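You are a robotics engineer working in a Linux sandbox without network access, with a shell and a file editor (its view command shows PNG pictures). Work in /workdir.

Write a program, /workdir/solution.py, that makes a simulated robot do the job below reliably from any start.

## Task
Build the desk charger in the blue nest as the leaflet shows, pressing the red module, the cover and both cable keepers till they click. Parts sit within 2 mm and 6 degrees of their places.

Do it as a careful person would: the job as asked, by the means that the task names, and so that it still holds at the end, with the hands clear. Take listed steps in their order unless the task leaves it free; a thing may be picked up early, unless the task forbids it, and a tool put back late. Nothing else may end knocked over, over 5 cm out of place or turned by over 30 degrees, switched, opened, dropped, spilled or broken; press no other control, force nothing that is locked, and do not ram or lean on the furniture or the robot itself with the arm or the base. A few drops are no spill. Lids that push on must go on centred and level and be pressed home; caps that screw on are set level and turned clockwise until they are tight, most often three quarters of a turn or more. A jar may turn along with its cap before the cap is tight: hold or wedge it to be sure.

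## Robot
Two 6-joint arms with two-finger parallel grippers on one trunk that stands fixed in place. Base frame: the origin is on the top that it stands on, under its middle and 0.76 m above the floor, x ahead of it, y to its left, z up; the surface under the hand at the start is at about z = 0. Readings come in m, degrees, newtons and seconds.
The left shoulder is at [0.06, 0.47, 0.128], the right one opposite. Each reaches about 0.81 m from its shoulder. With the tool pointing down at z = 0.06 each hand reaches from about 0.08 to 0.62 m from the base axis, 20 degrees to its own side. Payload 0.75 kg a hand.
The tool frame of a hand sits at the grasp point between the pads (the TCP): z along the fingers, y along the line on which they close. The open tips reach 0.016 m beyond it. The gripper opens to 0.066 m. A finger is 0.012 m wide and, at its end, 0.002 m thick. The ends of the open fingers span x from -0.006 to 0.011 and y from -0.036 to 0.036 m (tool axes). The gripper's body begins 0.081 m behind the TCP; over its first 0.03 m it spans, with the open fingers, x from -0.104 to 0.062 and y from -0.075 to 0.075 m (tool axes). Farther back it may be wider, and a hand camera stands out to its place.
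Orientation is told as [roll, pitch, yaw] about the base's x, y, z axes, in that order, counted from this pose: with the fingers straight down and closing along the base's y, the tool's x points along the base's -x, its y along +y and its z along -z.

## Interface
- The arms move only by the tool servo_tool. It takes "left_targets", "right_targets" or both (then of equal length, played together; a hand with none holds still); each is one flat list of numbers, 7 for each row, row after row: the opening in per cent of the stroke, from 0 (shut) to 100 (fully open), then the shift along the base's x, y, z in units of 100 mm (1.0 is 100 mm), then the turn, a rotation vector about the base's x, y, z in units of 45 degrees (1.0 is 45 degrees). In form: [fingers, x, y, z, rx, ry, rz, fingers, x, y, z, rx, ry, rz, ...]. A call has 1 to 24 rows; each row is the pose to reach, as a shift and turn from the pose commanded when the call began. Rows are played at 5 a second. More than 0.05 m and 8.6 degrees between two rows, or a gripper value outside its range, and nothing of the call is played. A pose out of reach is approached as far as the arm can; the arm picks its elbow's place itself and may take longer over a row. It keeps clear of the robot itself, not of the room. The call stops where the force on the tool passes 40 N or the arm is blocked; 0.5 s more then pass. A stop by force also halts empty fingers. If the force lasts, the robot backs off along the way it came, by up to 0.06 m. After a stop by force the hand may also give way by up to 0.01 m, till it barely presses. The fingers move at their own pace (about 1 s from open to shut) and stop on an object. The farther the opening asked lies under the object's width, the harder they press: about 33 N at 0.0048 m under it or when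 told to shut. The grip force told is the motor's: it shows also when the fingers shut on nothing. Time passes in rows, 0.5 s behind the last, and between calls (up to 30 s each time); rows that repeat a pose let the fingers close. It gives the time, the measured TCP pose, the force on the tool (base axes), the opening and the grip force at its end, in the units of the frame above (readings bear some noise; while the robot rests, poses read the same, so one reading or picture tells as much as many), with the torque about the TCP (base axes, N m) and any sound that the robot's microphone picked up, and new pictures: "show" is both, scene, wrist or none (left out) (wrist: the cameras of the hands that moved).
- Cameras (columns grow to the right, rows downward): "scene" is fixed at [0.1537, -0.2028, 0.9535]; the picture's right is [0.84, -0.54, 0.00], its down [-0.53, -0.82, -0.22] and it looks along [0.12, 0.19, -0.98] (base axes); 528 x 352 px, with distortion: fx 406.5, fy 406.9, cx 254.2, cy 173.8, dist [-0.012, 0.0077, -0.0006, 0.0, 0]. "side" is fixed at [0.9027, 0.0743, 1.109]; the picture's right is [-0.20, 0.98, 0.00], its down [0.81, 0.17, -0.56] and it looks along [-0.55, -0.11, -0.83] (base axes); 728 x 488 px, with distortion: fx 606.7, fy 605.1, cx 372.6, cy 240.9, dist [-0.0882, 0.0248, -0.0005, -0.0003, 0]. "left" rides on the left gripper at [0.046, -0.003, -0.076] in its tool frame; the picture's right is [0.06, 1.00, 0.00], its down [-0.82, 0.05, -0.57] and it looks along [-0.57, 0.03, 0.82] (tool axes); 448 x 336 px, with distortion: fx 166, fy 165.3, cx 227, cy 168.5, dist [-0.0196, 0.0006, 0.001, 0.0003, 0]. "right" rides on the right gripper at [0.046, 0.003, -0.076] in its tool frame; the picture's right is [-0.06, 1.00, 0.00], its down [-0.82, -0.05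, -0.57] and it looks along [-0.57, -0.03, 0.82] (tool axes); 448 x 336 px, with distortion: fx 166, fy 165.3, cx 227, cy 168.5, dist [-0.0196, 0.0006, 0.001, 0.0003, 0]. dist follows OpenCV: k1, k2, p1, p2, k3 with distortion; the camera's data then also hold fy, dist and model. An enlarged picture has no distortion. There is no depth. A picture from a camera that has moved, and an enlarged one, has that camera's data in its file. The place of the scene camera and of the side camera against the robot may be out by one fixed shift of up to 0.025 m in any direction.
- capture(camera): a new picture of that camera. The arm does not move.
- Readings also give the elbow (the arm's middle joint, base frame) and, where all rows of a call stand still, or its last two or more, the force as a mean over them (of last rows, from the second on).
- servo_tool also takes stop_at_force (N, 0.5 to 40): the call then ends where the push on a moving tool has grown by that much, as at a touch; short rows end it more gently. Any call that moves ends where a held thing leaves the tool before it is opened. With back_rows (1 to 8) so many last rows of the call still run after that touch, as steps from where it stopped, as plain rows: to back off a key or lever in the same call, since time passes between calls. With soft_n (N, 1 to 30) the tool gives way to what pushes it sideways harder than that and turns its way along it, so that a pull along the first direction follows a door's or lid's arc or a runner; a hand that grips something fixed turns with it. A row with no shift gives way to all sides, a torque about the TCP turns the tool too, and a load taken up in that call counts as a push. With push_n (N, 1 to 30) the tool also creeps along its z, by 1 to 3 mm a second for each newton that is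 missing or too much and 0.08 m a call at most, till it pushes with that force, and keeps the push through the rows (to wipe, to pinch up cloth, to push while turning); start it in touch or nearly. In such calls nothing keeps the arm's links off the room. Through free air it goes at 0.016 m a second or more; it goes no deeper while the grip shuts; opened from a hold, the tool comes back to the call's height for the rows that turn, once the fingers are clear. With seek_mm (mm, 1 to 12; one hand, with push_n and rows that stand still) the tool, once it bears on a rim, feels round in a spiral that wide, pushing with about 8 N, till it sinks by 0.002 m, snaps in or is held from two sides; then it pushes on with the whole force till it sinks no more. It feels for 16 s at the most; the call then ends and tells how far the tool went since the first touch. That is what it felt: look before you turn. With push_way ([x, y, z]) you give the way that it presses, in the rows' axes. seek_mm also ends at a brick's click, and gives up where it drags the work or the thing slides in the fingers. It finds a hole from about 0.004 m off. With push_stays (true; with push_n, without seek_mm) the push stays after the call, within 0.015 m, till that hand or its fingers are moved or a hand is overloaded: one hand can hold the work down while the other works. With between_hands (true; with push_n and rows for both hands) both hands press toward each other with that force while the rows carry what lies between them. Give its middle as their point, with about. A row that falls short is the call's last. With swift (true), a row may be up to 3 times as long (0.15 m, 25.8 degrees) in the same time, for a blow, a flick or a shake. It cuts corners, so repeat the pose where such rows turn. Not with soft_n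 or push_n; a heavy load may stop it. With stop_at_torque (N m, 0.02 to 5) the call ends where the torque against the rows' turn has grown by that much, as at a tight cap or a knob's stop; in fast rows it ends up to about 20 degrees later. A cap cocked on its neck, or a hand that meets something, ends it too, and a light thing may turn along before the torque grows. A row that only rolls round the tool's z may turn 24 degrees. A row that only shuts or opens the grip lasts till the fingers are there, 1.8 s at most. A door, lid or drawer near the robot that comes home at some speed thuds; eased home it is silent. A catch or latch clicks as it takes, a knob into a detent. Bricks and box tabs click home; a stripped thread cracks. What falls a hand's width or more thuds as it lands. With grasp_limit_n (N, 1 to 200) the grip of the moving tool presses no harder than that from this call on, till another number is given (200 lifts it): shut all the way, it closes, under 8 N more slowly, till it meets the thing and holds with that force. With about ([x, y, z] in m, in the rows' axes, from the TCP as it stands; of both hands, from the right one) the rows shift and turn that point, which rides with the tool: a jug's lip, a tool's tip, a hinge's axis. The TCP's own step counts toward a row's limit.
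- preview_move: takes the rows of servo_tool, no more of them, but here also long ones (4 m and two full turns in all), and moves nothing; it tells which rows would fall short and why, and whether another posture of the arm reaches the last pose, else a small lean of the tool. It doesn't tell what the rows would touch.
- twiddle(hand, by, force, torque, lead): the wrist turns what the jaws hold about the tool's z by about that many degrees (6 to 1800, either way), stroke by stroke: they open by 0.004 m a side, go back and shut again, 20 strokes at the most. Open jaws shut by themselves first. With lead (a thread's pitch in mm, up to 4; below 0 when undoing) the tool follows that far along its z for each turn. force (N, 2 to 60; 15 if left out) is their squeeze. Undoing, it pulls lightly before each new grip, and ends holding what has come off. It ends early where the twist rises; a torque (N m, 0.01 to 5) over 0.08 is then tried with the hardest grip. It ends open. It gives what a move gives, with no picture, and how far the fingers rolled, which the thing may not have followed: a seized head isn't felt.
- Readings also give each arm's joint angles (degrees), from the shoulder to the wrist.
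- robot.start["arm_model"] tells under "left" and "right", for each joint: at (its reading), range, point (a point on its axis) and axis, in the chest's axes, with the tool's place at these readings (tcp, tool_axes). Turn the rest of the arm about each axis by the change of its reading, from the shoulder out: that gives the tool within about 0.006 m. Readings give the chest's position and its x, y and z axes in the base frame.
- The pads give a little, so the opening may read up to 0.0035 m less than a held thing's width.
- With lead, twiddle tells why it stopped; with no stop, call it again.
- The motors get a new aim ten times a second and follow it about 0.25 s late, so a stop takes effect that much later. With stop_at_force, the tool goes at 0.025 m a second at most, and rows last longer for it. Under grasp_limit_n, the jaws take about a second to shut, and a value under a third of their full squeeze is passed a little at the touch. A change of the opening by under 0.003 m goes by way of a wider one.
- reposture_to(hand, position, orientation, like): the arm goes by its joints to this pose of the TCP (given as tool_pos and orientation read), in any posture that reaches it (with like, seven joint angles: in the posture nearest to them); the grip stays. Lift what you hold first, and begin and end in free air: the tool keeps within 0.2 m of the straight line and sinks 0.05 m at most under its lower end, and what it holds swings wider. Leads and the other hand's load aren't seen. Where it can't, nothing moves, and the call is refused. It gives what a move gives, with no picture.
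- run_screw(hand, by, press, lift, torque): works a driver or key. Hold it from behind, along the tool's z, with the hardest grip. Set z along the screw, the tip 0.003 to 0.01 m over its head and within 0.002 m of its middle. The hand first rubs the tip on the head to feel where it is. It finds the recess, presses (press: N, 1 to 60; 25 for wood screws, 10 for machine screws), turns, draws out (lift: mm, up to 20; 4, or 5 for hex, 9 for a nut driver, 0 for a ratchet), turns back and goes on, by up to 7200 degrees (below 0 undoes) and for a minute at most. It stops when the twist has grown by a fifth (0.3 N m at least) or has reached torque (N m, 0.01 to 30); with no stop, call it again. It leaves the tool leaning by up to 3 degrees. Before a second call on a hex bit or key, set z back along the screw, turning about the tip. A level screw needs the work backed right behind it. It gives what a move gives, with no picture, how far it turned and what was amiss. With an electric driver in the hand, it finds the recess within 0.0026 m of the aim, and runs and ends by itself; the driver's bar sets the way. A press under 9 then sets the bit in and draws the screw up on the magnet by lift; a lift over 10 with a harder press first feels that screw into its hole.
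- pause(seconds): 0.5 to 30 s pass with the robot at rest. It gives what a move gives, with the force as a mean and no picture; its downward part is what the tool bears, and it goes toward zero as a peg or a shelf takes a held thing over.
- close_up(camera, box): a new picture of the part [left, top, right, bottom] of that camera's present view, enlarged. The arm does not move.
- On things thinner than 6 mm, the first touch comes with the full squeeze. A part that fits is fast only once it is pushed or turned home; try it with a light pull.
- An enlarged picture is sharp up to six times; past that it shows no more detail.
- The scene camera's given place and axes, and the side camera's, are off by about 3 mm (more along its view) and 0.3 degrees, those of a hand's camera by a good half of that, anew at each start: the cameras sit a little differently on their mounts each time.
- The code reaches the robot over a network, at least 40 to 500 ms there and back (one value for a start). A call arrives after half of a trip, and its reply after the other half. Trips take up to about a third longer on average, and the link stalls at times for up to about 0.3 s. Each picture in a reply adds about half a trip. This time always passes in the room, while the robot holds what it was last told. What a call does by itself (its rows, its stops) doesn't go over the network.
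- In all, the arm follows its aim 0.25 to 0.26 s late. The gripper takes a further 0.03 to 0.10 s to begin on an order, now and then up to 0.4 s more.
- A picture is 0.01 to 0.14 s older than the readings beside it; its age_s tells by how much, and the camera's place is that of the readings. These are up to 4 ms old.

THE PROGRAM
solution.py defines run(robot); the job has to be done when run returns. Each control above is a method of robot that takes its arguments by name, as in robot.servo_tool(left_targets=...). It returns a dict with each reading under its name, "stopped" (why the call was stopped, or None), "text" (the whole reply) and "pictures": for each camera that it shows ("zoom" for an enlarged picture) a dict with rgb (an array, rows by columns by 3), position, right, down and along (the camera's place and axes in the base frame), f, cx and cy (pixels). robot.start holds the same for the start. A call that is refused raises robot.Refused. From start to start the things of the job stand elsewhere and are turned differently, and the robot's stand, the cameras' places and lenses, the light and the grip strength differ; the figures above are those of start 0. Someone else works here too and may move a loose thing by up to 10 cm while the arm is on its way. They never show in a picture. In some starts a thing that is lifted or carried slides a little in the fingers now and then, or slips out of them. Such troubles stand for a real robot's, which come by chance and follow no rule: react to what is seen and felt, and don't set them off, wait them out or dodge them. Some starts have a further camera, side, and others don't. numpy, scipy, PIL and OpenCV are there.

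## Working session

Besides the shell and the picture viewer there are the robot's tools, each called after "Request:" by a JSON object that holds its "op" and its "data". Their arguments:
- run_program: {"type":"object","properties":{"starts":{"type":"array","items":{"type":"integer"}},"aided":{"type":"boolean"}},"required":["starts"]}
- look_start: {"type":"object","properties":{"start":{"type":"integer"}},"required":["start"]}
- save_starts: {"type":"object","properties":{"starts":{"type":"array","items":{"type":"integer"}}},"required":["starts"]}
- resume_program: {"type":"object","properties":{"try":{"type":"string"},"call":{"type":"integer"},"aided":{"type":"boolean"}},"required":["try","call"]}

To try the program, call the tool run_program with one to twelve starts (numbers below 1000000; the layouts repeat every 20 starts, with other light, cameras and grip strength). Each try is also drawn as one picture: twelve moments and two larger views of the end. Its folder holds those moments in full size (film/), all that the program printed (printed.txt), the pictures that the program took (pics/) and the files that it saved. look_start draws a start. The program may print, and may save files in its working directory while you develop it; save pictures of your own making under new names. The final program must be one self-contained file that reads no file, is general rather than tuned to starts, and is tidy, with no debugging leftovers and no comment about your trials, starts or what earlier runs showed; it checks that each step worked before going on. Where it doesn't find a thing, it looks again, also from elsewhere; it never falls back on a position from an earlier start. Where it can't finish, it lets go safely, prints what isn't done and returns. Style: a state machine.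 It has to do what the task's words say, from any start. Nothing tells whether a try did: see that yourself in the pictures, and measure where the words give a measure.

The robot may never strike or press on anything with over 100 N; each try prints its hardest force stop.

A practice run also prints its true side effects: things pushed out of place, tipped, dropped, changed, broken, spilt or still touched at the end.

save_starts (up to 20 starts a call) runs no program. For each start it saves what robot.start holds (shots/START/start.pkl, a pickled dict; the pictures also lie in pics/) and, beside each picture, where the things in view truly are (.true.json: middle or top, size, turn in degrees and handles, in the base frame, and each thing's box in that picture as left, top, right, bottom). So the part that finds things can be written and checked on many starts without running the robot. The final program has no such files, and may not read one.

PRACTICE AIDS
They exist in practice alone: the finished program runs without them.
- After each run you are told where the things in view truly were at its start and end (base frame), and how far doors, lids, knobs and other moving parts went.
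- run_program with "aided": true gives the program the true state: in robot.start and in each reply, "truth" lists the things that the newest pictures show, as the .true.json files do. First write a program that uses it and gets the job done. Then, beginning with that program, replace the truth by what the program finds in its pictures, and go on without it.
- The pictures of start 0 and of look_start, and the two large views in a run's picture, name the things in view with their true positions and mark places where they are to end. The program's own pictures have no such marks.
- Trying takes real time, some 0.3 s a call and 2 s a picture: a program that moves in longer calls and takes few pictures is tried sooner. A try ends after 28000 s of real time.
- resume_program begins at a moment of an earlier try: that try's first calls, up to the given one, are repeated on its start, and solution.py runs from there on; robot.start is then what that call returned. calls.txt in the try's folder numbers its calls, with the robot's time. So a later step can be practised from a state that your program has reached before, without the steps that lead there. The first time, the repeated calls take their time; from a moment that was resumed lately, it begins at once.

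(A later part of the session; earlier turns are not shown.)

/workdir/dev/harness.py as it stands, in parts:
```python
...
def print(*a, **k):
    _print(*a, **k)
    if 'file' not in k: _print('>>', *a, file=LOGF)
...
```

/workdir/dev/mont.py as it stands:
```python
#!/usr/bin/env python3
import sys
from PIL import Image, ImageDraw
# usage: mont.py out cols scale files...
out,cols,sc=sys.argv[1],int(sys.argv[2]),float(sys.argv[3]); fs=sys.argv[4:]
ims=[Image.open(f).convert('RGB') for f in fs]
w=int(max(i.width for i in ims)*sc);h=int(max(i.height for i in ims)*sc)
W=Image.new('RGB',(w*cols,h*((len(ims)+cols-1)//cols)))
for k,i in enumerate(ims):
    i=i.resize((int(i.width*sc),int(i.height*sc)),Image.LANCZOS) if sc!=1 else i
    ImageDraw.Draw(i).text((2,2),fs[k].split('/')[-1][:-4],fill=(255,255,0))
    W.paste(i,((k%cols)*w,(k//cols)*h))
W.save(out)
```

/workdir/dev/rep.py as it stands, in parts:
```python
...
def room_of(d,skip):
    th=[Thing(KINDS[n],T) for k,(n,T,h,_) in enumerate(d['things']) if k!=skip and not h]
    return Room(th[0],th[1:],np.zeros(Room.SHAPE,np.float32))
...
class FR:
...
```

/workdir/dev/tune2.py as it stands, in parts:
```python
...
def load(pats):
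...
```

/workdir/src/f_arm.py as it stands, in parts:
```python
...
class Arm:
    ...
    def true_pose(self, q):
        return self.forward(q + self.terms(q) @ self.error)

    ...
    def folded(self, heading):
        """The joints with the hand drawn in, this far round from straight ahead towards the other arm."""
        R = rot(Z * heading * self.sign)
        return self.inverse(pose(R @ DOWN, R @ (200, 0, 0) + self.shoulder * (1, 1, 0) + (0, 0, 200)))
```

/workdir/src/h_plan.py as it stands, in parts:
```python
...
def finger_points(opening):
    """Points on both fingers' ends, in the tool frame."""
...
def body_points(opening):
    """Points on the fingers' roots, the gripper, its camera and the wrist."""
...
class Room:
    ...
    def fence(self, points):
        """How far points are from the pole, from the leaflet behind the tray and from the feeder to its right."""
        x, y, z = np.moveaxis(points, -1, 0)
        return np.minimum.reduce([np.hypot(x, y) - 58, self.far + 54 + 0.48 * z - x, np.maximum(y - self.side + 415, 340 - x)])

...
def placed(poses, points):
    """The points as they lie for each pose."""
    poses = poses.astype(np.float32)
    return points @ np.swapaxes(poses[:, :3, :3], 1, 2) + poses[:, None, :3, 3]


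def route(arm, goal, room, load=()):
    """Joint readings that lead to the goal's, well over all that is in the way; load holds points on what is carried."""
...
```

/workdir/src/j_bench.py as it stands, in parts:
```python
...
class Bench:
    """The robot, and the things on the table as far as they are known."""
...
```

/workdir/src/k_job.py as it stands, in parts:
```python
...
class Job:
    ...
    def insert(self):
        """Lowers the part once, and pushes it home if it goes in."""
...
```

```bash
cd /workdir; cat dev/harness.py
```

```text
# ================= development harness (not part of the final program)
import pickle, os, sys, time, io, json, traceback
from PIL import Image
np.set_printoptions(precision=2, suppress=True, linewidth=200)

LOGF = open('log.txt', 'w', buffering=1)
def log(*a): print(*a, file=LOGF)
_print = print
def print(*a, **k):
    _print(*a, **k)
    if 'file' not in k: _print('>>', *a, file=LOGF)
KINDS = {k: v for k, v in globals().items() if isinstance(v, Kind)}; KINDS.update(FP=FINGERS[1], FM=FINGERS[-1])
KNAME = {id(v): k for k, v in KINDS.items()}
def nm(t): return KNAME.get(id(t.kind), 'cam')
class Counted:
    def __init__(s, r): s.r, s.n, s.start, s.Refused, s.truth, s.pics, s.clock = r, 0, r.start, r.Refused, {}, 0, 0; s.see(r.start)
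    def see(s, rep):
        s.clock = rep.get('clock', s.clock); s.last = rep
        names = {t['name'] for t in rep.get('truth', [])}
        for n in names: s.truth[n] = [t for t in rep['truth'] if t['name'] == n]
    def __getattr__(s, k):
        f = getattr(s.r, k)
        def g(**kw):
            rep = f(**kw); s.n += 1; s.see(rep)
            if rep.get('stopped'): log('   STOPPED', s.n, rep['stopped'])
            snd = {k: v for k, v in rep.items() if 'sound' in k or 'hear' in k}
            if snd: log('   SOUND', s.n, snd)
            return rep
        return g
def overlay(view, thing, T, ok):
    if not hasattr(view, 'im'): return
    c = Contour(view, thing.kind.model, T, 1500)
    if len(c.index) > 5:
        c.lay(T); c.search(4)
        for p, v in zip(c.pixels, c.support()):
            x, y = int(round(p[0])), int(round(p[1]))
            if 0 <= x < view.im.shape[1] and 0 <= y < view.im.shape[0]: view.im[y, x] = ((0, 255, 255) if v > 0.35 else (255, 0, 255)) if ok else (255, 0, 0)
    Image.fromarray(view.im).save(view.name + 'o.png')
def wrap(cls, name):
    def deco(f):
        old = getattr(cls, name)
        def new(*a, **k): return f(old, *a, **k)
        new.__name__ = name
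        setattr(cls, name, new)
    return deco
os.makedirs('v', exist_ok=True)
@wrap(Camera, 'close_up')
def _(old, cam, *a):
    p = old(cam, *a); ROBOT.pic = p; return p
@wrap(Bench, 'picture')
def _(old, b, point, field):
    v = old(b, point, field); v.name = 'v/%04d' % ROBOT.n; v.im = np.clip(ROBOT.pic['rgb'], 0, 255).astype(np.uint8); Image.fromarray(v.im).save(v.name + '.png')
    with open(v.name + '.pkl', 'wb') as f:
        pickle.dump(dict(f=v.f, centre=v.centre, camera=v.camera, tool=b.arm.pose, width=b.arm.width, side=b.arm.side, q=b.arm.joints,
                         things=[(nm(t), t.pose, bool(t.holder), t in b.fitted.values()) for t in [b.tray, b.nest] + b.parts], truth=ROBOT.last.get('truth')), f)
    return v
SEEN = []
@wrap(Belief, 'sight')
def _(old, *a, **k):
    r = old(*a, **k); SEEN.append(r); return r
@wrap(Belief, 'surprise')
def _(old, *a):
    r = old(*a); Belief.last = r; return r
@wrap(Bench, 'track')
def _(old, b, view, thing, *a, **k):
    SEEN.clear(); Belief.last = -1
    before = thing.pose
    ok = old(b, view, thing, *a, **k)
    T = max(SEEN, key=lambda r: r[1])[0]
    log('   track', getattr(view, 'name', 'v/top')[2:], nm(thing), 'OK' if ok else 'NO', 'sup', np.array([r[1] for r in SEEN]), 'inn', gap(T, before), 'z %.1f' % Belief.last)
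    overlay(view, thing, T, ok)
    return ok
@wrap(Bench, 'adopt')
def _(old, b, thing, views, seen):
    old(b, thing, views, seen); T = thing.pose; overlay(views[-1], thing, seen[-1].T, True)
    log('   adopt', views[-1].name[2:], nm(thing), thing.middle, 'yaw %.1f tilt %.1f' % (yaw_of(T), tilt_of(T)), 'sup', np.array([s.support for s in seen]), 'z', np.array([apply(s.T, thing.kind.model.middle)[2] for s in seen]))
@wrap(Arm, 'take')
def _(old, arm, reply):
    old(arm, reply); arm.force = np.array(reply[arm.side + '_ft_force'], float)
@wrap(Arm, 'anchor')
def _(old, arm):
    T = arm.reading; old(arm); log('   anchor', ROBOT.n, arm.side, gap(arm.reading, T))
@wrap(Arm, 'follow')
def _(old, arm, way, free=True, *a, **k):
    q0 = arm.joints; r = old(arm, way, free, *a, **k)
    log('     mv', ROBOT.n, arm.side[0], 'free' if free else 'cont', 'to', arm.pose[:3, 3], 'miss', gap(arm.pose, arm.true_pose(np.array(way[-1])))[:3], 'F', arm.force, 'w %.1f' % arm.width)
    if not r: MOVES.write(json.dumps([arm.side, list(q0), list(way[-1]), list(arm.joints), list(arm.inverse(arm.command)), list(arm.friction), len(way), free, list(arm.force), list(ROBOT.last[arm.side + '_ft_torque'])]) + '\n')
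    return r
MOVES = open('moves.txt', 'w', buffering=1)
Job_misfit = Job.misfit
@wrap(Job, 'misfit')
def _(old, job, *a):
    r = old(job, *a); log('   misfit', r); return r
@wrap(Job, 'choose')
def _(old, job):
    r = old(job); p = job.plan
    if r.__name__ != 'pick': return r
    log('   plan %.2f' % p.cost, p.arm.side, 'w', p.width, 'final' if p.final else 'stage', 'lean %.0f/%.0f' % (180 - tilt_of(job.part.pose @ p.grip), 180 - tilt_of(p.goal @ p.grip)), 'tip', apply(p.grip, TIP), 'goal', p.goal[:3, 3])
    return r
@wrap(Camera, 'panorama')
def _(old, cam, *a):
    v = old(cam, *a); ROBOT.pano = 'v/%04d' % ROBOT.n; Image.fromarray(np.clip(v.picture['rgb'], 0, 255).astype(np.uint8)).save(ROBOT.pano + 'p.jpg', quality=92); return v
@wrap(Bench, 'enter')
def _(old, b, part, T, cam):
    old(b, part, T, cam); log('   enter', nm(part), part.middle.round(0), 'yaw %.0f tilt %.0f' % (yaw_of(T), tilt_of(T)))
@wrap(Bench, 'lose')
def _(old, b, part):
    old(b, part); log('   lose', nm(part), part.middle.round(0))
@wrap(Bench, 'find_nest')
def _(old, b, *a):
    T = b.nest.pose; old(b, *a); log('   nest', b.nest.middle, 'moved', gap(b.nest.pose, T))
@wrap(Arm, 'bear_down')
def _(old, arm, f):
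    r = old(arm, f); log('   bear', f, arm.pose[:3, 3], 'F', arm.force); return r
def run(robot):
    global ROBOT
    ROBOT = Counted(robot)
    t0 = time.time()
    def spy(name):
        old = getattr(Job, name)
        def new(job):
            log('STATE', ROBOT.n, job.step.name, name, 't=%.0f real=%.0f' % (ROBOT.clock, time.time() - t0))
            if len(job.bench.fitted) >= CONFIG.get('until', 99) or time.time() - t0 > CONFIG.get('limit', 3000): return None
            return old(job)
        new.__name__ = name
        setattr(Job, name, new)
    for name in STATES: spy(name)
    for k in sorted(map(int, str(CONFIG.get('skip', '')).replace('_', ' ').split()), reverse=True): del STEPS[k]
    job = Job(ROBOT)
    try: job.run()
    except Exception as e: log(traceback.format_exc()); print('CRASH', repr(e)[:150])
    print('END done', len(job.bench.fitted), 'calls', ROBOT.n, 't=%.0f real=%.0f cpu=%.0f' % (ROBOT.clock, time.time() - t0, time.process_time()))
STATES = 'survey find choose pick carry put_down align insert press check accept recover review finish give_up search inspect'.split()
```

```bash
cd /workdir; ls runs/031_start306/v | sed -n '/028[0-9]/p;/029/p'; python - <<'E'
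import pickle,numpy as np
np.set_printoptions(precision=1,suppress=True)
for n in (288,290):
    d=pickle.load(open('runs/031_start306/v/%04d.pkl'%n,'rb'))
    print(d['q'],d['tool'][:3,3],d['tool'][:3,2]); print([(t[0],t[1][:3,3]) for t in d['things'][:2]])
E
cat runs/031_start306/printed.txt | tail -30 | cut -c1-300; python dev/mont.py /tmp/m.png 2 1 runs/031_start306/v/0288.png runs/031_start306/v/0290.png runs/031_start306/film/07_498s.png runs/031_start306/film/08_707s.png
```

```text
0029.pkl
0029.png
0285p.jpg
0288.pkl
0288.png
0290.pkl
0290.png
[  31.5  -23.9  146.7  -44.9   16.1 -111.1] [ 311.1 -356.7  112.5] [ 0.7  0.2 -0.7]
[('TRAY', array([394.4,  79.4,   0.2])), ('NEST', array([187.3, 125.4,  -0. ]))]
[  31.1  -23.   146.6  -44.7   15.6 -111.1] [ 312.  -356.5  109.7] [ 0.7  0.2 -0.7]
[('TRAY', array([394.4,  79.4,   0.2])), ('NEST', array([187.3, 125.4,  -0. ]))]
PRACTICE DROP mains inlet way [241. 125.  90.]
mains inlet: it has slipped out of the fingers
mains inlet: the right hand was stopped on its way
mains inlet: it is nowhere to be seen
mains inlet: it is nowhere to be seen
Not fitted: mains inlet, orange port block, blue port block, top cover, first cable keeper, second cable keeper
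END done 5 calls 512 t=1221 real=2154 cpu=345
```

View /tmp/m.png

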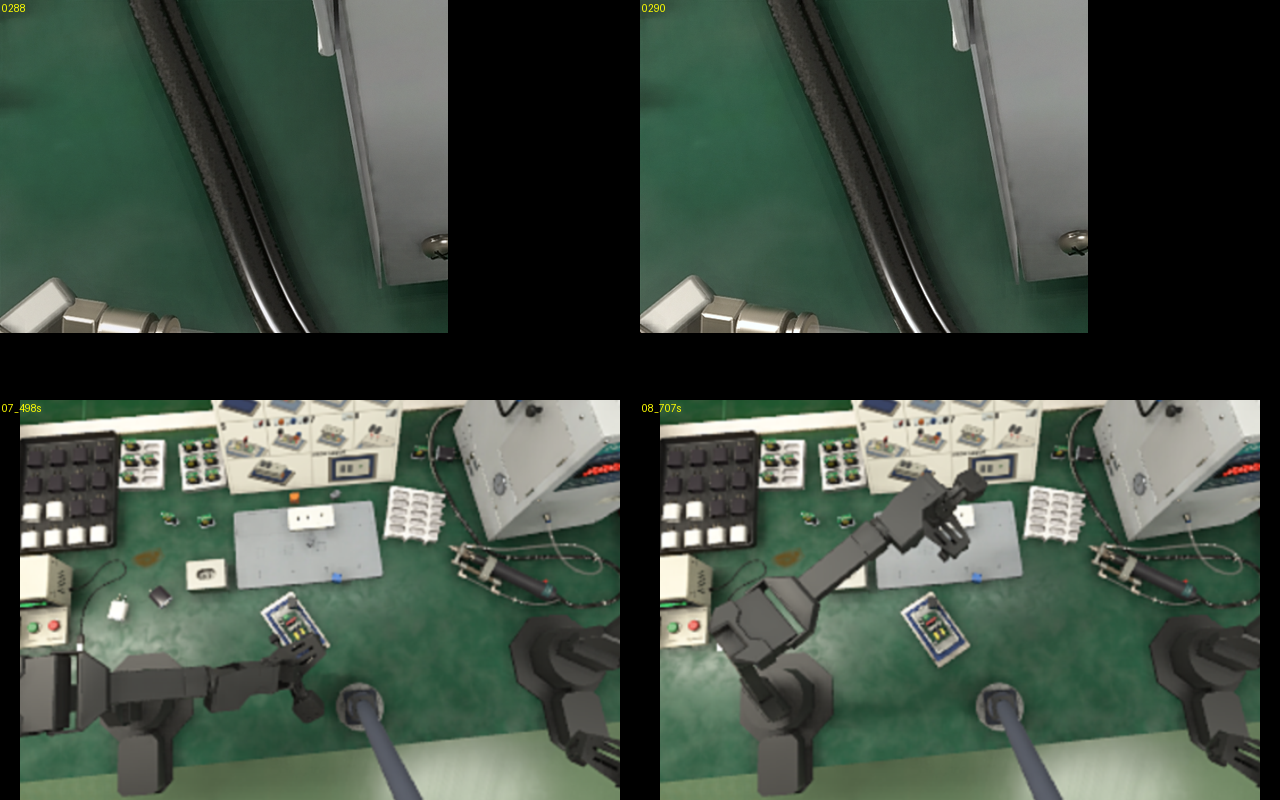

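```bash
cd /workdir; export OMP_NUM_THREADS=1 OPENBLAS_NUM_THREADS=1; cat > /tmp/t.py <<'E'
import sys; sys.path.insert(0,'/workdir/dev')
from rep import *
v=load('031_start306',290); d=v.d
room=room_of(d,-1)
b=Bench(FR); arm=b.arms[1]; arm.joints=d['q']; arm.width=66
way=route(arm,arm.folded(150),room); print(np.array(way))
corners=[arm.joints]+way
points=np.vstack([finger_points(66)[::3],body_points(66)]).astype(np.float32)
for a,c in zip(corners,corners[1:]):
    for q in np.linspace(a,c,12):
        w=placed(arm.true_pose(q[None]),points)[0]; f=room.fence(w); k=f.argmin()
        print(q,arm.true_pose(q)[:3,3],'fence %.0f'%f[k],w[k],'low',w[w[:,2].argmin()])
print(room.side, room.far)
E
python /tmp/t.py; grep -n "294\|291" runs/031_start306/printed.txt | head
```

```text
[[ 70.   -18.97 112.36   0.    86.61  -0.  ]
 [150.   -18.97 112.36   0.    86.61   0.  ]]
[  31.11  -23.04  146.63  -44.71   15.59 -111.06] [ 310.1 -363.2  105.5] fence 10 [ 330.04 -392.79   93.91] low [ 322.84 -392.19   86.86]
[  34.64  -22.67  143.51  -40.64   22.05 -100.97] [ 309.42 -357.02  112.88] fence 11 [ 328.65 -324.98  116.14] low [ 315.93 -385.16   90.17]
[ 38.18 -22.3  140.4  -36.58  28.51 -90.87] [ 305.25 -349.41  119.72] fence 14 [ 325.91 -322.57  131.9 ] low [ 305.46 -375.31   93.66]
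[ 41.71 -21.93 137.28 -32.51  34.96 -80.77] [ 297.58 -340.63  126.19] fence 17 [ 323.22 -318.93  139.12] low [ 291.64 -363.11   97.74]
[ 45.25 -21.56 134.17 -28.45  41.42 -70.68] [ 286.42 -331.    132.53] fence 22 [ 319.24 -313.52  137.52] low [ 274.71 -349.18  102.84]
[ 48.78 -21.19 131.05 -24.39  47.88 -60.58] [ 271.86 -320.94  139.06] fence 32 [ 308.39 -308.52  145.81] low [ 255.36 -338.    109.09]
[ 52.32 -20.82 127.94 -20.32  54.33 -50.48] [ 254.03 -310.94  146.12] fence 46 [ 293.53 -316.41  248.78] low [ 232.47 -322.87  116.89]
[ 55.86 -20.45 124.82 -16.26  60.79 -40.39] [ 233.18 -301.57  154.03] fence 59 [ 280.67 -319.26  251.81] low [ 207.42 -308.29  126.6 ]
[ 59.39 -20.08 121.71 -12.19  67.24 -30.29] [ 209.66 -293.41  163.13] fence 77 [ 263.14 -322.07  255.04] low [ 180.67 -295.11  138.26]
[ 62.93 -19.71 118.59  -8.13  73.7  -20.19] [ 183.94 -287.06  173.69] fence 94 [ 245.56 -276.37  262.99] low [ 153.83 -290.95  151.66]
[ 66.46 -19.34 115.48  -4.06  80.16 -10.1 ] [ 156.61 -283.11  185.94] fence 113 [ 227.47 -280.9   268.76] low [ 124.26 -282.9   166.95]
[ 70.   -18.97 112.36   0.    86.61  -0.  ] [ 128.4  -282.06  200.  ] fence 134 [ 206.41 -287.04  276.  ] low [  98.15 -268.71  184.  ]
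[ 70.   -18.97 112.36   0.    86.61  -0.  ] [ 128.4  -282.06  200.  ] fence 134 [ 206.41 -287.04  276.  ] low [  98.15 -268.71  184.  ]
[ 77.27 -18.97 112.36   0.    86.61  -0.  ] [ 104.06 -274.91  200.  ] fence 123 [  95.48 -154.05  348.  ] low [  72.36 -265.5   184.  ]
[ 84.55 -18.97 112.36   0.    86.61  -0.  ] [  79.01 -270.91  200.  ] fence 104 [  55.2 -152.1  348. ] low [  46.37 -265.58  184.  ]
[ 91.82 -18.97 112.36   0.    86.61  -0.  ] [  53.65 -270.1   200.  ] fence 98 [  14.99 -155.27  348.  ] low [  20.6  -268.95  184.  ]
[ 99.09 -18.97 112.36   0.    86.61  -0.  ] [  28.4  -272.51  200.  ] fence 100 [  21.59 -156.13  348.  ] low [  -4.53 -275.55  184.  ]
[106.36 -18.97 112.36   0.    86.61  -0.  ] [   3.65 -278.1   200.  ] fence 99 [   4.55 -156.94  348.  ] low [ -28.63 -285.29  184.  ]
[113.64 -18.97 112.36   0.    86.61  -0.  ] [ -20.19 -286.78  200.  ] fence 112 [ -34.63 -166.48  348.  ] low [ -51.3  -297.99  184.  ]
[120.91 -18.97 112.36   0.    86.61   0.  ] [ -42.74 -298.4   200.  ] fence 137 [ -72.29 -180.9   348.  ] low [ -72.18 -313.47  184.  ]
[128.18 -18.97 112.36   0.    86.61   0.  ] [ -63.63 -312.79  200.  ] fence 169 [-107.83 -199.97  348.  ] low [ -90.93 -331.46  184.  ]
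[135.45 -18.97 112.36   0.    86.61   0.  ] [ -82.54 -329.71  200.  ] fence 206 [-140.66 -223.39  348.  ] low [-107.26 -351.68  184.  ]
[142.73 -18.97 112.36   0.    86.61   0.  ] [ -99.15 -348.88  200.  ] fence 227 [ -71.24 -275.87  276.  ] low [-120.89 -373.81  184.  ]
[150.   -18.97 112.36   0.    86.61   0.  ] [-113.21 -370.    200.  ] fence 251 [ -94.76 -294.05  276.  ] low [-131.61 -397.48  184.  ]
79.37956014392903 494.9934033198191
```

View /workdir/runs/031_start306/v/0285p.jpg

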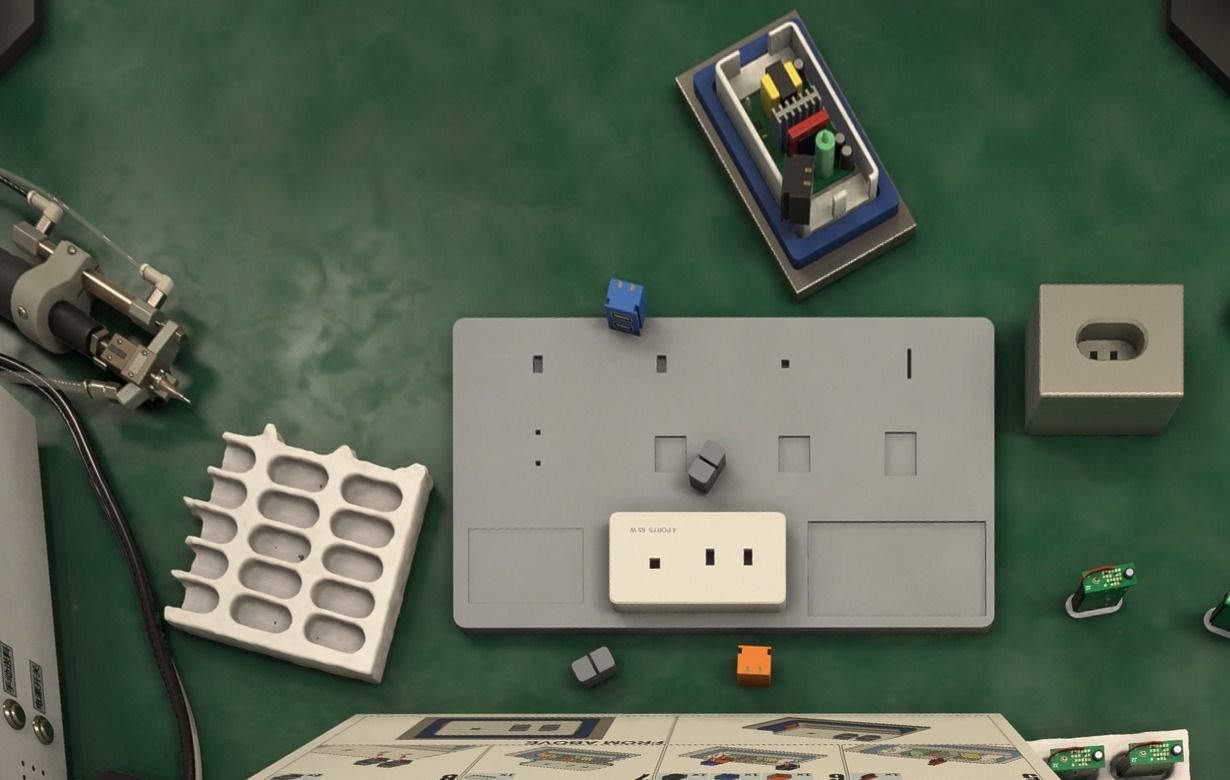

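```bash
cd /workdir; for f in $(grep -l "held thing left\|slipped out" runs/0[12][0-9]_*/log.txt runs/03*/log.txt); do r=$(basename $(dirname $f)); awk -v r=$r '/^STATE/{st=$0} /PRACTICE DROP/{pd=NR} / mv /{mv=$0} /held thing left|slipped out/{ if(NR-pd>12 && NR-last>6) {gsub(/ +/," ",mv); print r, "|", st, "|", substr($0,1,45), "|", substr(mv,1,50)}; last=NR}' $f; done | cut -c1-210; ls -d runs/0[12][0-9]_* runs/03* | wc -l
```

```text
016_start2 | STATE 33 lower housing carry t=60 real=53 |    STOPPED 34 stopped in row 8 (left hand): t |  mv 32 l free to [418.97 101.66 71.04] miss [-0.61
019_start3 | STATE 85 top cover insert t=146 real=140 |    STOPPED 86 stopped in row 3 (right hand):  |  mv 84 r free to [168.96 -91.53 72.92] miss [0.75 
026_start144 | STATE 270 top cover carry t=522 real=795 |    STOPPED 271 stopped in row 8 (right hand): |  mv 269 r free to [458.97 -47.48 60.05] miss [-0.6
027_start213 | STATE 519 top cover carry t=1018 real=1509 |    STOPPED 521 stopped in row 8 (left hand):  |  mv 518 l free to [453.26 64.9 60.38] miss [ 1.15 
028_start226 | STATE 196 red module carry t=416 real=799 |    STOPPED 197 stopped in row 20 (left hand): |  mv 195 l free to [251.89 238.64 50.91] miss [ 0.1
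029_start245 | STATE 74 main board pick t=135 real=294 | >> main board: it has slipped out of the fing |  mv 83 r free to [ 457.42 -228.28 65.4 ] miss [ 1.
031_start300 | STATE 72 lower housing pick t=142 real=272 |    STOPPED 83 stopped in row 5 (left hand): t |  mv 82 l cont to [161.83 241.58 38.13] miss [ 0.12
031_start319 | STATE 218 cooling block carry t=384 real=708 |    STOPPED 219 stopped in row 13 (right hand) |  mv 217 r free to [182.96 -75.65 52.59] miss [ 0.3
130
```

```bash
cd /workdir; for s in 301 303 304 306 312 315; do echo == $s; awk '/PRACTICE DROP/{c=0; print} /^STATE/&&c<60{ if ($0 ~ /find/) print; c++} /lose (INLET|MODULE)|enter (INLET|MODULE)/{if(c<60)print}' runs/031_start$s/log.txt | sed -E 's/ +/ /g' | tac | awk '{print} /PRACTICE/{exit}' | tac | head -14; done; cat src/c_parts.py | sed -n 1,150p
```

```text
== 301
>> PRACTICE DROP mains inlet over [229. 18. 75.]
STATE 364 mains inlet find t=653 real=1219
 lose INLET [224. 21. 33.]
 enter INLET [282. 340. 9.] yaw 47 tilt 91
STATE 382 mains inlet find t=672 real=1282
 lose INLET [282. 340. 9.]
 enter INLET [282. 340. 9.] yaw 46 tilt 91
STATE 402 mains inlet find t=705 real=1351
 lose INLET [282. 340. 9.]
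 enter INLET [228. -28. 26.] yaw 0 tilt 0
STATE 412 mains inlet find t=739 real=1405
 lose INLET [228. -28. 26.]
 enter INLET [386. -55. 24.] yaw 2 tilt 93
STATE 424 mains inlet find t=761 real=1462
== 303
>> PRACTICE DROP red module over [153. -84. 73.]
STATE 256 red module find t=473 real=869
 lose MODULE [155. -85. 40.]
STATE 274 red module find t=489 real=912
STATE 286 red module find t=489 real=942
 enter MODULE [169. -93. 27.] yaw 0 tilt 0
STATE 286 red module find t=489 real=942
 lose MODULE [169. -93. 27.]
STATE 299 red module find t=526 real=993
STATE 302 red module find t=541 real=1015
STATE 304 red module find t=547 real=1027
STATE 309 red module find t=564 real=1055
STATE 313 red module find t=581 real=1077
 enter MODULE [289. -33. 23.] yaw 36 tilt 174
== 304
>> PRACTICE DROP mains inlet over [138. -40. 78.]
STATE 280 mains inlet find t=550 real=949
 lose INLET [140. -49. 33.]
 enter INLET [ 287. -393. 12.] yaw -36 tilt 94
STATE 301 mains inlet find t=592 real=1029
 lose INLET [ 287. -393. 12.]
 enter INLET [ 287. -393. 12.] yaw -36 tilt 94
STATE 318 mains inlet find t=625 real=1084
 lose INLET [ 287. -393. 12.]
 enter INLET [187. -34. 26.] yaw 0 tilt 0
STATE 323 mains inlet find t=647 real=1111
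 lose INLET [187. -34. 26.]
 enter INLET [348. 180. 13.] yaw -89 tilt 90
STATE 333 mains inlet find t=670 real=1162
== 306
>> PRACTICE DROP mains inlet way [241. 125. 90.]
STATE 249 mains inlet find t=495 real=875
 lose INLET [143. 100. 33.]
STATE 264 mains inlet find t=514 real=941
STATE 273 mains inlet find t=514 real=982
 enter INLET [187. 125. 27.] yaw 0 tilt 0
STATE 273 mains inlet find t=514 real=982
 lose INLET [187. 125. 27.]
 enter INLET [ 392. -331. 13.] yaw 113 tilt 88
STATE 285 mains inlet find t=570 real=1057
 lose INLET [ 392. -331. 13.]
 enter INLET [380. 46. 25.] yaw -7 tilt 87
STATE 307 mains inlet find t=622 real=1136
 lose INLET [380. 46. 25.]
== 312
>> PRACTICE DROP red module way [204. -56. 78.]
STATE 344 red module find t=614 real=1054
 lose MODULE [209. 2. 40.]
STATE 361 red module find t=630 real=1093
STATE 372 red module find t=630 real=1118
 enter MODULE [207. -7. 27.] yaw 0 tilt 0
STATE 372 red module find t=630 real=1118
 lose MODULE [207. -7. 27.]
STATE 386 red module find t=674 real=1181
STATE 389 red module find t=685 real=1195
STATE 391 red module find t=691 real=1209
STATE 396 red module find t=709 real=1235
STATE 400 red module find t=724 real=1257
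STATE 402 red module find t=728 real=1268
== 315
>> PRACTICE DROP mains inlet over [ 165. -134. 80.]
STATE 274 mains inlet find t=484 real=869
 lose INLET [ 160. -136. 33.]
 enter INLET [488. 290. 13.] yaw -20 tilt 93
STATE 294 mains inlet find t=512 real=932
 lose INLET [488. 290. 13.]
 enter INLET [488. 290. 13.] yaw -19 tilt 92
STATE 312 mains inlet find t=541 real=990
 lose INLET [488. 290. 13.]
 enter INLET [184. -94. 27.] yaw 0 tilt 0
STATE 317 mains inlet find t=561 real=1015
 lose INLET [184. -94. 27.]
 enter INLET [493. 304. 9.] yaw 77 tilt 90
STATE 329 mains inlet find t=593 real=1075


# ---------------------------------------------------------------- the things of the job

SIDES = (-1, 1)
NEST_FLOOR, TRAY_TOP = 16.0, 12.0


def nest_solids():
    pocket = outline(56.6, 29.5, 4.9)
    return [box(80, 45, (0, 12.3), 'steel', fillet=0.4), box(68.45, 39.35, (12.3, 21), 'navy', 4.1, fillet=0.4),
            loft([(pocket, NEST_FLOOR), (pocket, 21)], None), loft([(pocket, 17.6), (outline(58.2, 31.2, 4.9), 21)], None)]


def tray_solids():
    return [box(175, 100, (0, TRAY_TOP), 'steel', 8, fillet=0.5)]


def housing_solids():
    solids = [box(56, 29, (0, 20), 'white', 4.65, fillet=0.5), box(53.1, 26.1, (6.3, 20), None, 2.3),
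              box(39.3, 26.1, (3.2, 6.3), None), box((-56, -53.1), 11.05, (6.3, 20), None)]
    for s in SIDES:
        solids += [box((53.1, 56), (4.55 * s, 21.55 * s), (6.3, 20), None), box(34.85, (15.85 * s, 22.25 * s), (3.2, 6.3), 'white')]
    return solids + [lathe(31.1 * s, -18, [(1.95, 6.3), (1.95, 10.9), (0.55, 14.8)], 'white', 12) for s in SIDES]


def board_solids():
    holes = [(-31, -18, 2.4), (31, -18, 2.4), (27, 4, 2.4), (-1, -10, 1.45), (-1, 10, 1.45)]
    chips = [(-16, 18, 3, 1.5, 'black'), (21, -12, 2, 2, 'black'), (-18, -18, 2.5, 2, 'black'),
             (12, 18, 0.85, 1.5, 'gold'), (29, -9, 0.8, 1.5, 'gold'), (-10, -18, 0.8, 1.5, 'gold')]
    solids = [box(36, 23, (0, 1.6), 'green', 2.1)]
    solids += [box((x - a, x + a), (y - a, y + a), (0, 1.6), None) for x, y, a in holes]
    solids += [box((x - a, x + a), (y - b, y + b), (1.6, 2.2), colour) for x, y, a, b, colour in chips]
    solids += [box((-28.9, -13.1), (5.4 * s, 10.9 * s), (1.6, 20.85), 'yellow', fillet=1) for s in SIDES]
    solids += [box((-31.85, -10.15), 5.4, (1.6, 21.25), 'black'), box((9.5, 16.5), 11.95, (1.6, 6.55), 'black'),
               box((11.62, 14.38), 9.55, (1.6, 6.55), None)]
    for x in (-31, 22, 31):
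        solids += [lathe(x, 18, [(3.3, 1.6), (3.3, 12.5)], 'black', 16, fillet=0.5),
                   lathe(x, 18, [(2.9, 12.2), (2.9, 12.5)], 'metal', 16, paint=True)]
    return solids


def guide_solids():
    return [lathe(0, 0, [(6, 3.9), (6, 26)], 'mint', 24, fillet=0.4), lathe(0, 0, [(0.65, 0), (1.85, 2.7), (1.85, 3.9)], 'mint pin', 12),
            lathe(0, 0, [(2.5, 26), (2.5, 27.6), (0.85, 32)], 'mint tip', 12)]


def cooler_solids():
    fins = [box((1.35 * s, 5 * s), (y - 0.73, y + 0.73), (4, 26), 'metal') for s in SIDES for y in np.linspace(-14.27, 14.27, 7)]
    return [box(1.35, 15, (4, 26), 'metal')] + fins + [lathe(0, 10 * s, [(0.2, 0), (1, 2.3), (1, 4)], 'metal pin', 10) for s in SIDES]


def module_solids():
    return [box(2.95, 13, (18.1, 22), 'red', fillet=0.4), box(0.8, 13, (4.5, 18.1), 'red'), box(0.8, 9.1, (0, 4.5), 'gold')] + [
        box((0.8 * s, 2.7 * s), 8, (4.7, 16.8), 'black') for s in SIDES]


def block_solids(colour, half):
    return [box((-9.05, 3.92), half, (0, 21), colour, fillet=0.3), box((3.92, 7.7), half - 2.37, (0, 21), colour),
            box((7.7, 9.05), half, (0, 21), colour, fillet=0.3)] + [
        box((-8.2, -4.47), (3.17 * s, 4.95 * s), (20.7, 21), 'brass pad', paint=True) for s in SIDES]


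def cover_solids():
    solids = [box(56, 29, (2.6, 18), 'white', 4.9, fillet=0.6), box(53.6, 26.6, (0, 16), None, 2.7), box(40, 25.8, (0, 16), 'white'),
              box((-56, -53.6), 10.9, (0, 11), None), box((23.7, 30.4), (0.65, 7.35), (16, 18), None)]
    solids += [box((53.6, 56), (4.6 * s, 21.4 * s), (0, 11), None) for s in SIDES]
    return solids + [box((x - 2.7, x + 2.7), 5.25, (16, 18), None) for x in (-32, -8)]


def keeper_solids():
    return [box(7, 13, (2.95, 16), 'grey', 3.05, fillet=0.3), box(2.25, 4.9, (0, 2.95), 'grey peg', fillet=0.4),
            box(7, 0.96, (12, 16), None), loft([(circle(0, 12, 2.5, 14), x) for x in (-7, 7)], None, axis=0)]


def finger_solids(s):
    return [loft([(outline((-2.2, 7.9), (0.1 * s, 1.7 * s)), 16), (outline((-21.3, 17.9), (5.4 * s, 24.7 * s)), -36)], 'black')]


class Kind:
    """What is known about one sort of thing, in its own frame; z is up when it is fitted.

    rests: its axes that may point up when it lies loose.
    stands: those on which it may be put down on the way.
    turns: how many times it looks the same in a full turn about z.
    faces: for each axis along which the fingers may close, where the two faces are and
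        their flat patches (u0, u1, v0, v1) in the two other axes, and a cost if they are risky.
    anchors: the points that the fingers may aim at, the best first.
    waist: the height about which it looks much the same when turned over.
    contrast: how well its edges show where the light is poor.
    """

    def __init__(self, solids, spacing, cell, rests=(Z,), stands=(Z,), turns=1, faces=None, anchors=(), waist=None, contrast=1.0):
        self.solids, self.spacing, self.cell = solids, spacing, cell
        self.rests, self.stands, self.faces, self.anchors, self.contrast = rests, stands, faces, anchors, contrast
        self.twins = np.array([turn(Z, 360 * k / turns) for k in range(turns)])
        self.flips = [] if waist is None else [shift(0, 0, 2 * waist) @ turn(axis, 180) for axis in (X, Y)[:1 + (turns == 1)]]

    def model(self):
        return Model(self.solids, self.spacing, self.cell)

    def resting(self, R, place, floor):
        """The pose that has this rotation, its middle over the place and its lowest point on the floor."""
        middle = R @ self.model.middle
        return pose(R, (place[0] - middle[0], place[1] - middle[1], floor - (self.model.hull @ R[2]).min()))


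def block_kind(colour, half):
    sides = (Z, X, -X, Y, -Y, -Z)
    return Kind(block_solids(colour, half), 1.0, 0.4, sides, sides, anchors=[(0, 0, 10.5)], waist=10.5,
                faces={0: (-9.05, 9.05, [(-half, half, 0, 21)]), 1: (-half, half, [(-9, 4, 0, 21), (7.7, 9, 0, 21)]),
                       2: (0, 21, [(-9, 9, -half, half)])})


NEST = Kind(nest_solids(), 2.5, 0.7, turns=2)
TRAY = Kind(tray_solids(), 3.0, 2.0, turns=2)
FINGERS = {s: Kind(finger_solids(s), 1.2, 0.7) for s in SIDES}
HOUSING = Kind(housing_solids(), 2.0, 0.6, faces={1: (-29, 29, [(-50, 50, 0, 20)])},
               anchors=[(x, 0, 10) for x in (0, -20, 20, -38, 38)])
BOARD = Kind(board_solids(), 1.5, 0.5, anchors=[(-19.5, 0, 11)],
             faces={0: (-31.85, -10.15, [(-5.4, 5.4, 2, 21)]), 1: (-10.9, 10.9, [(-24.5, -13.5, 2, 20.5)])})
GUIDE = Kind(guide_solids(), 1.0, 0.4, (Z, X), (X,), 24, {1: (-6, 6, [(-4, 4, 4, 26)])}, [(0, 0, 17)], 15, 0.55)
COOLER = Kind(cooler_solids(), 1.2, 0.3, (X, Z, Y, -Z), (X, Y, -Z), 2,
              {0: (-5, 5, [(-15, 15, 4, 26)]), 1: (-15, 15, [(-5, 5, 4, 26)]), 2: (4, 26, [(-5, 5, -8, 8)])}, [(0, 0, 15)], 15)
MODULE = Kind(module_solids(), 1.0, 0.3, (X, Z, -Z), (X,), 2,
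              {1: (-13, 13, [(-3, 3, 18, 22), (-1, 1, 4.5, 18)]), 2: (0, 22, [(-0.8, 0.8, -9, 9)], 4)}, [(0, 0, 15), (0, 0, 18)])
INLET, ORANGE_PORT, BLUE_PORT = block_kind('black', 13), block_kind('orange', 10.5), block_kind('blue', 10.5)
COVER = Kind(cover_solids(), 2.0, 0.6, faces={1: (-29, 29, [(-50, 50, 3, 18)])}, anchors=[(0, 0, 10)])
KEEPER = Kind(keeper_solids(), 1.0, 0.4, (Z, X, Y, -Z), (Z, X, Y, -Z), 2,
              {0: (-7, 7, [(-10, 10, 3, 16)]), 1: (-13, 13, [(-4.5, 4.5, 3, 16)])}, [(0, 0, 9.5)], 9.5)
SHELLS, LOOK_ALIKE = (HOUSING, COVER), (COOLER, INLET, KEEPER)

# The leaflet's steps. seat is the part's pose in its base and sink how far it goes down after it
# first meets the base. press is the spot, in its own frame, that is pushed till it clicks, and
# proud how high over its seat it may stand before that.
Step = collections.namedtuple('Step', 'name kind base seat sink press proud', defaults=[None, 0.0])
STEPS = [
    Step('lower housing', HOUSING, 'nest', shift(0, 0, NEST_FLOOR), 4.6),
    Step('main board', BOARD, 'lower housing', shift(0, 0, 6.7), 8.3),
    Step('light guide', GUIDE, 'main board', shift(27, 4, -2.3), 3.9),
    Step('cooling block', COOLER, 'main board', shift(-1, 0, -2.4), 4),
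    Step('red module', MODULE, 'main board', shift(13, 0, 2), 4.5, (0, 0, 22), 4.0),
    Step('mains inlet', INLET, 'lower housing', shift(-48.6, 0, 6.8) @ turn(Z, 180), 13.2),
    Step('orange port block', ORANGE_PORT, 'lower housing', shift(48.6, -13.1, 6.8), 13.2),
    Step('blue port block', BLUE_PORT, 'lower housing', shift(48.6, 13.1, 6.8), 13.2),
    Step('top cover', COVER, 'lower housing', shift(0, 0, 17.8), 6.6, (5, 0, 18), 4.0),
    Step('first cable keeper', KEEPER, 'top cover', shift(-8, 0, 15.05), 2.95, (0, 0, 16), 2.4),
    Step('second cable keeper', KEEPER, 'top cover', shift(-32, 0, 15.05), 2.95, (0, 0, 16), 2.4),
]
```

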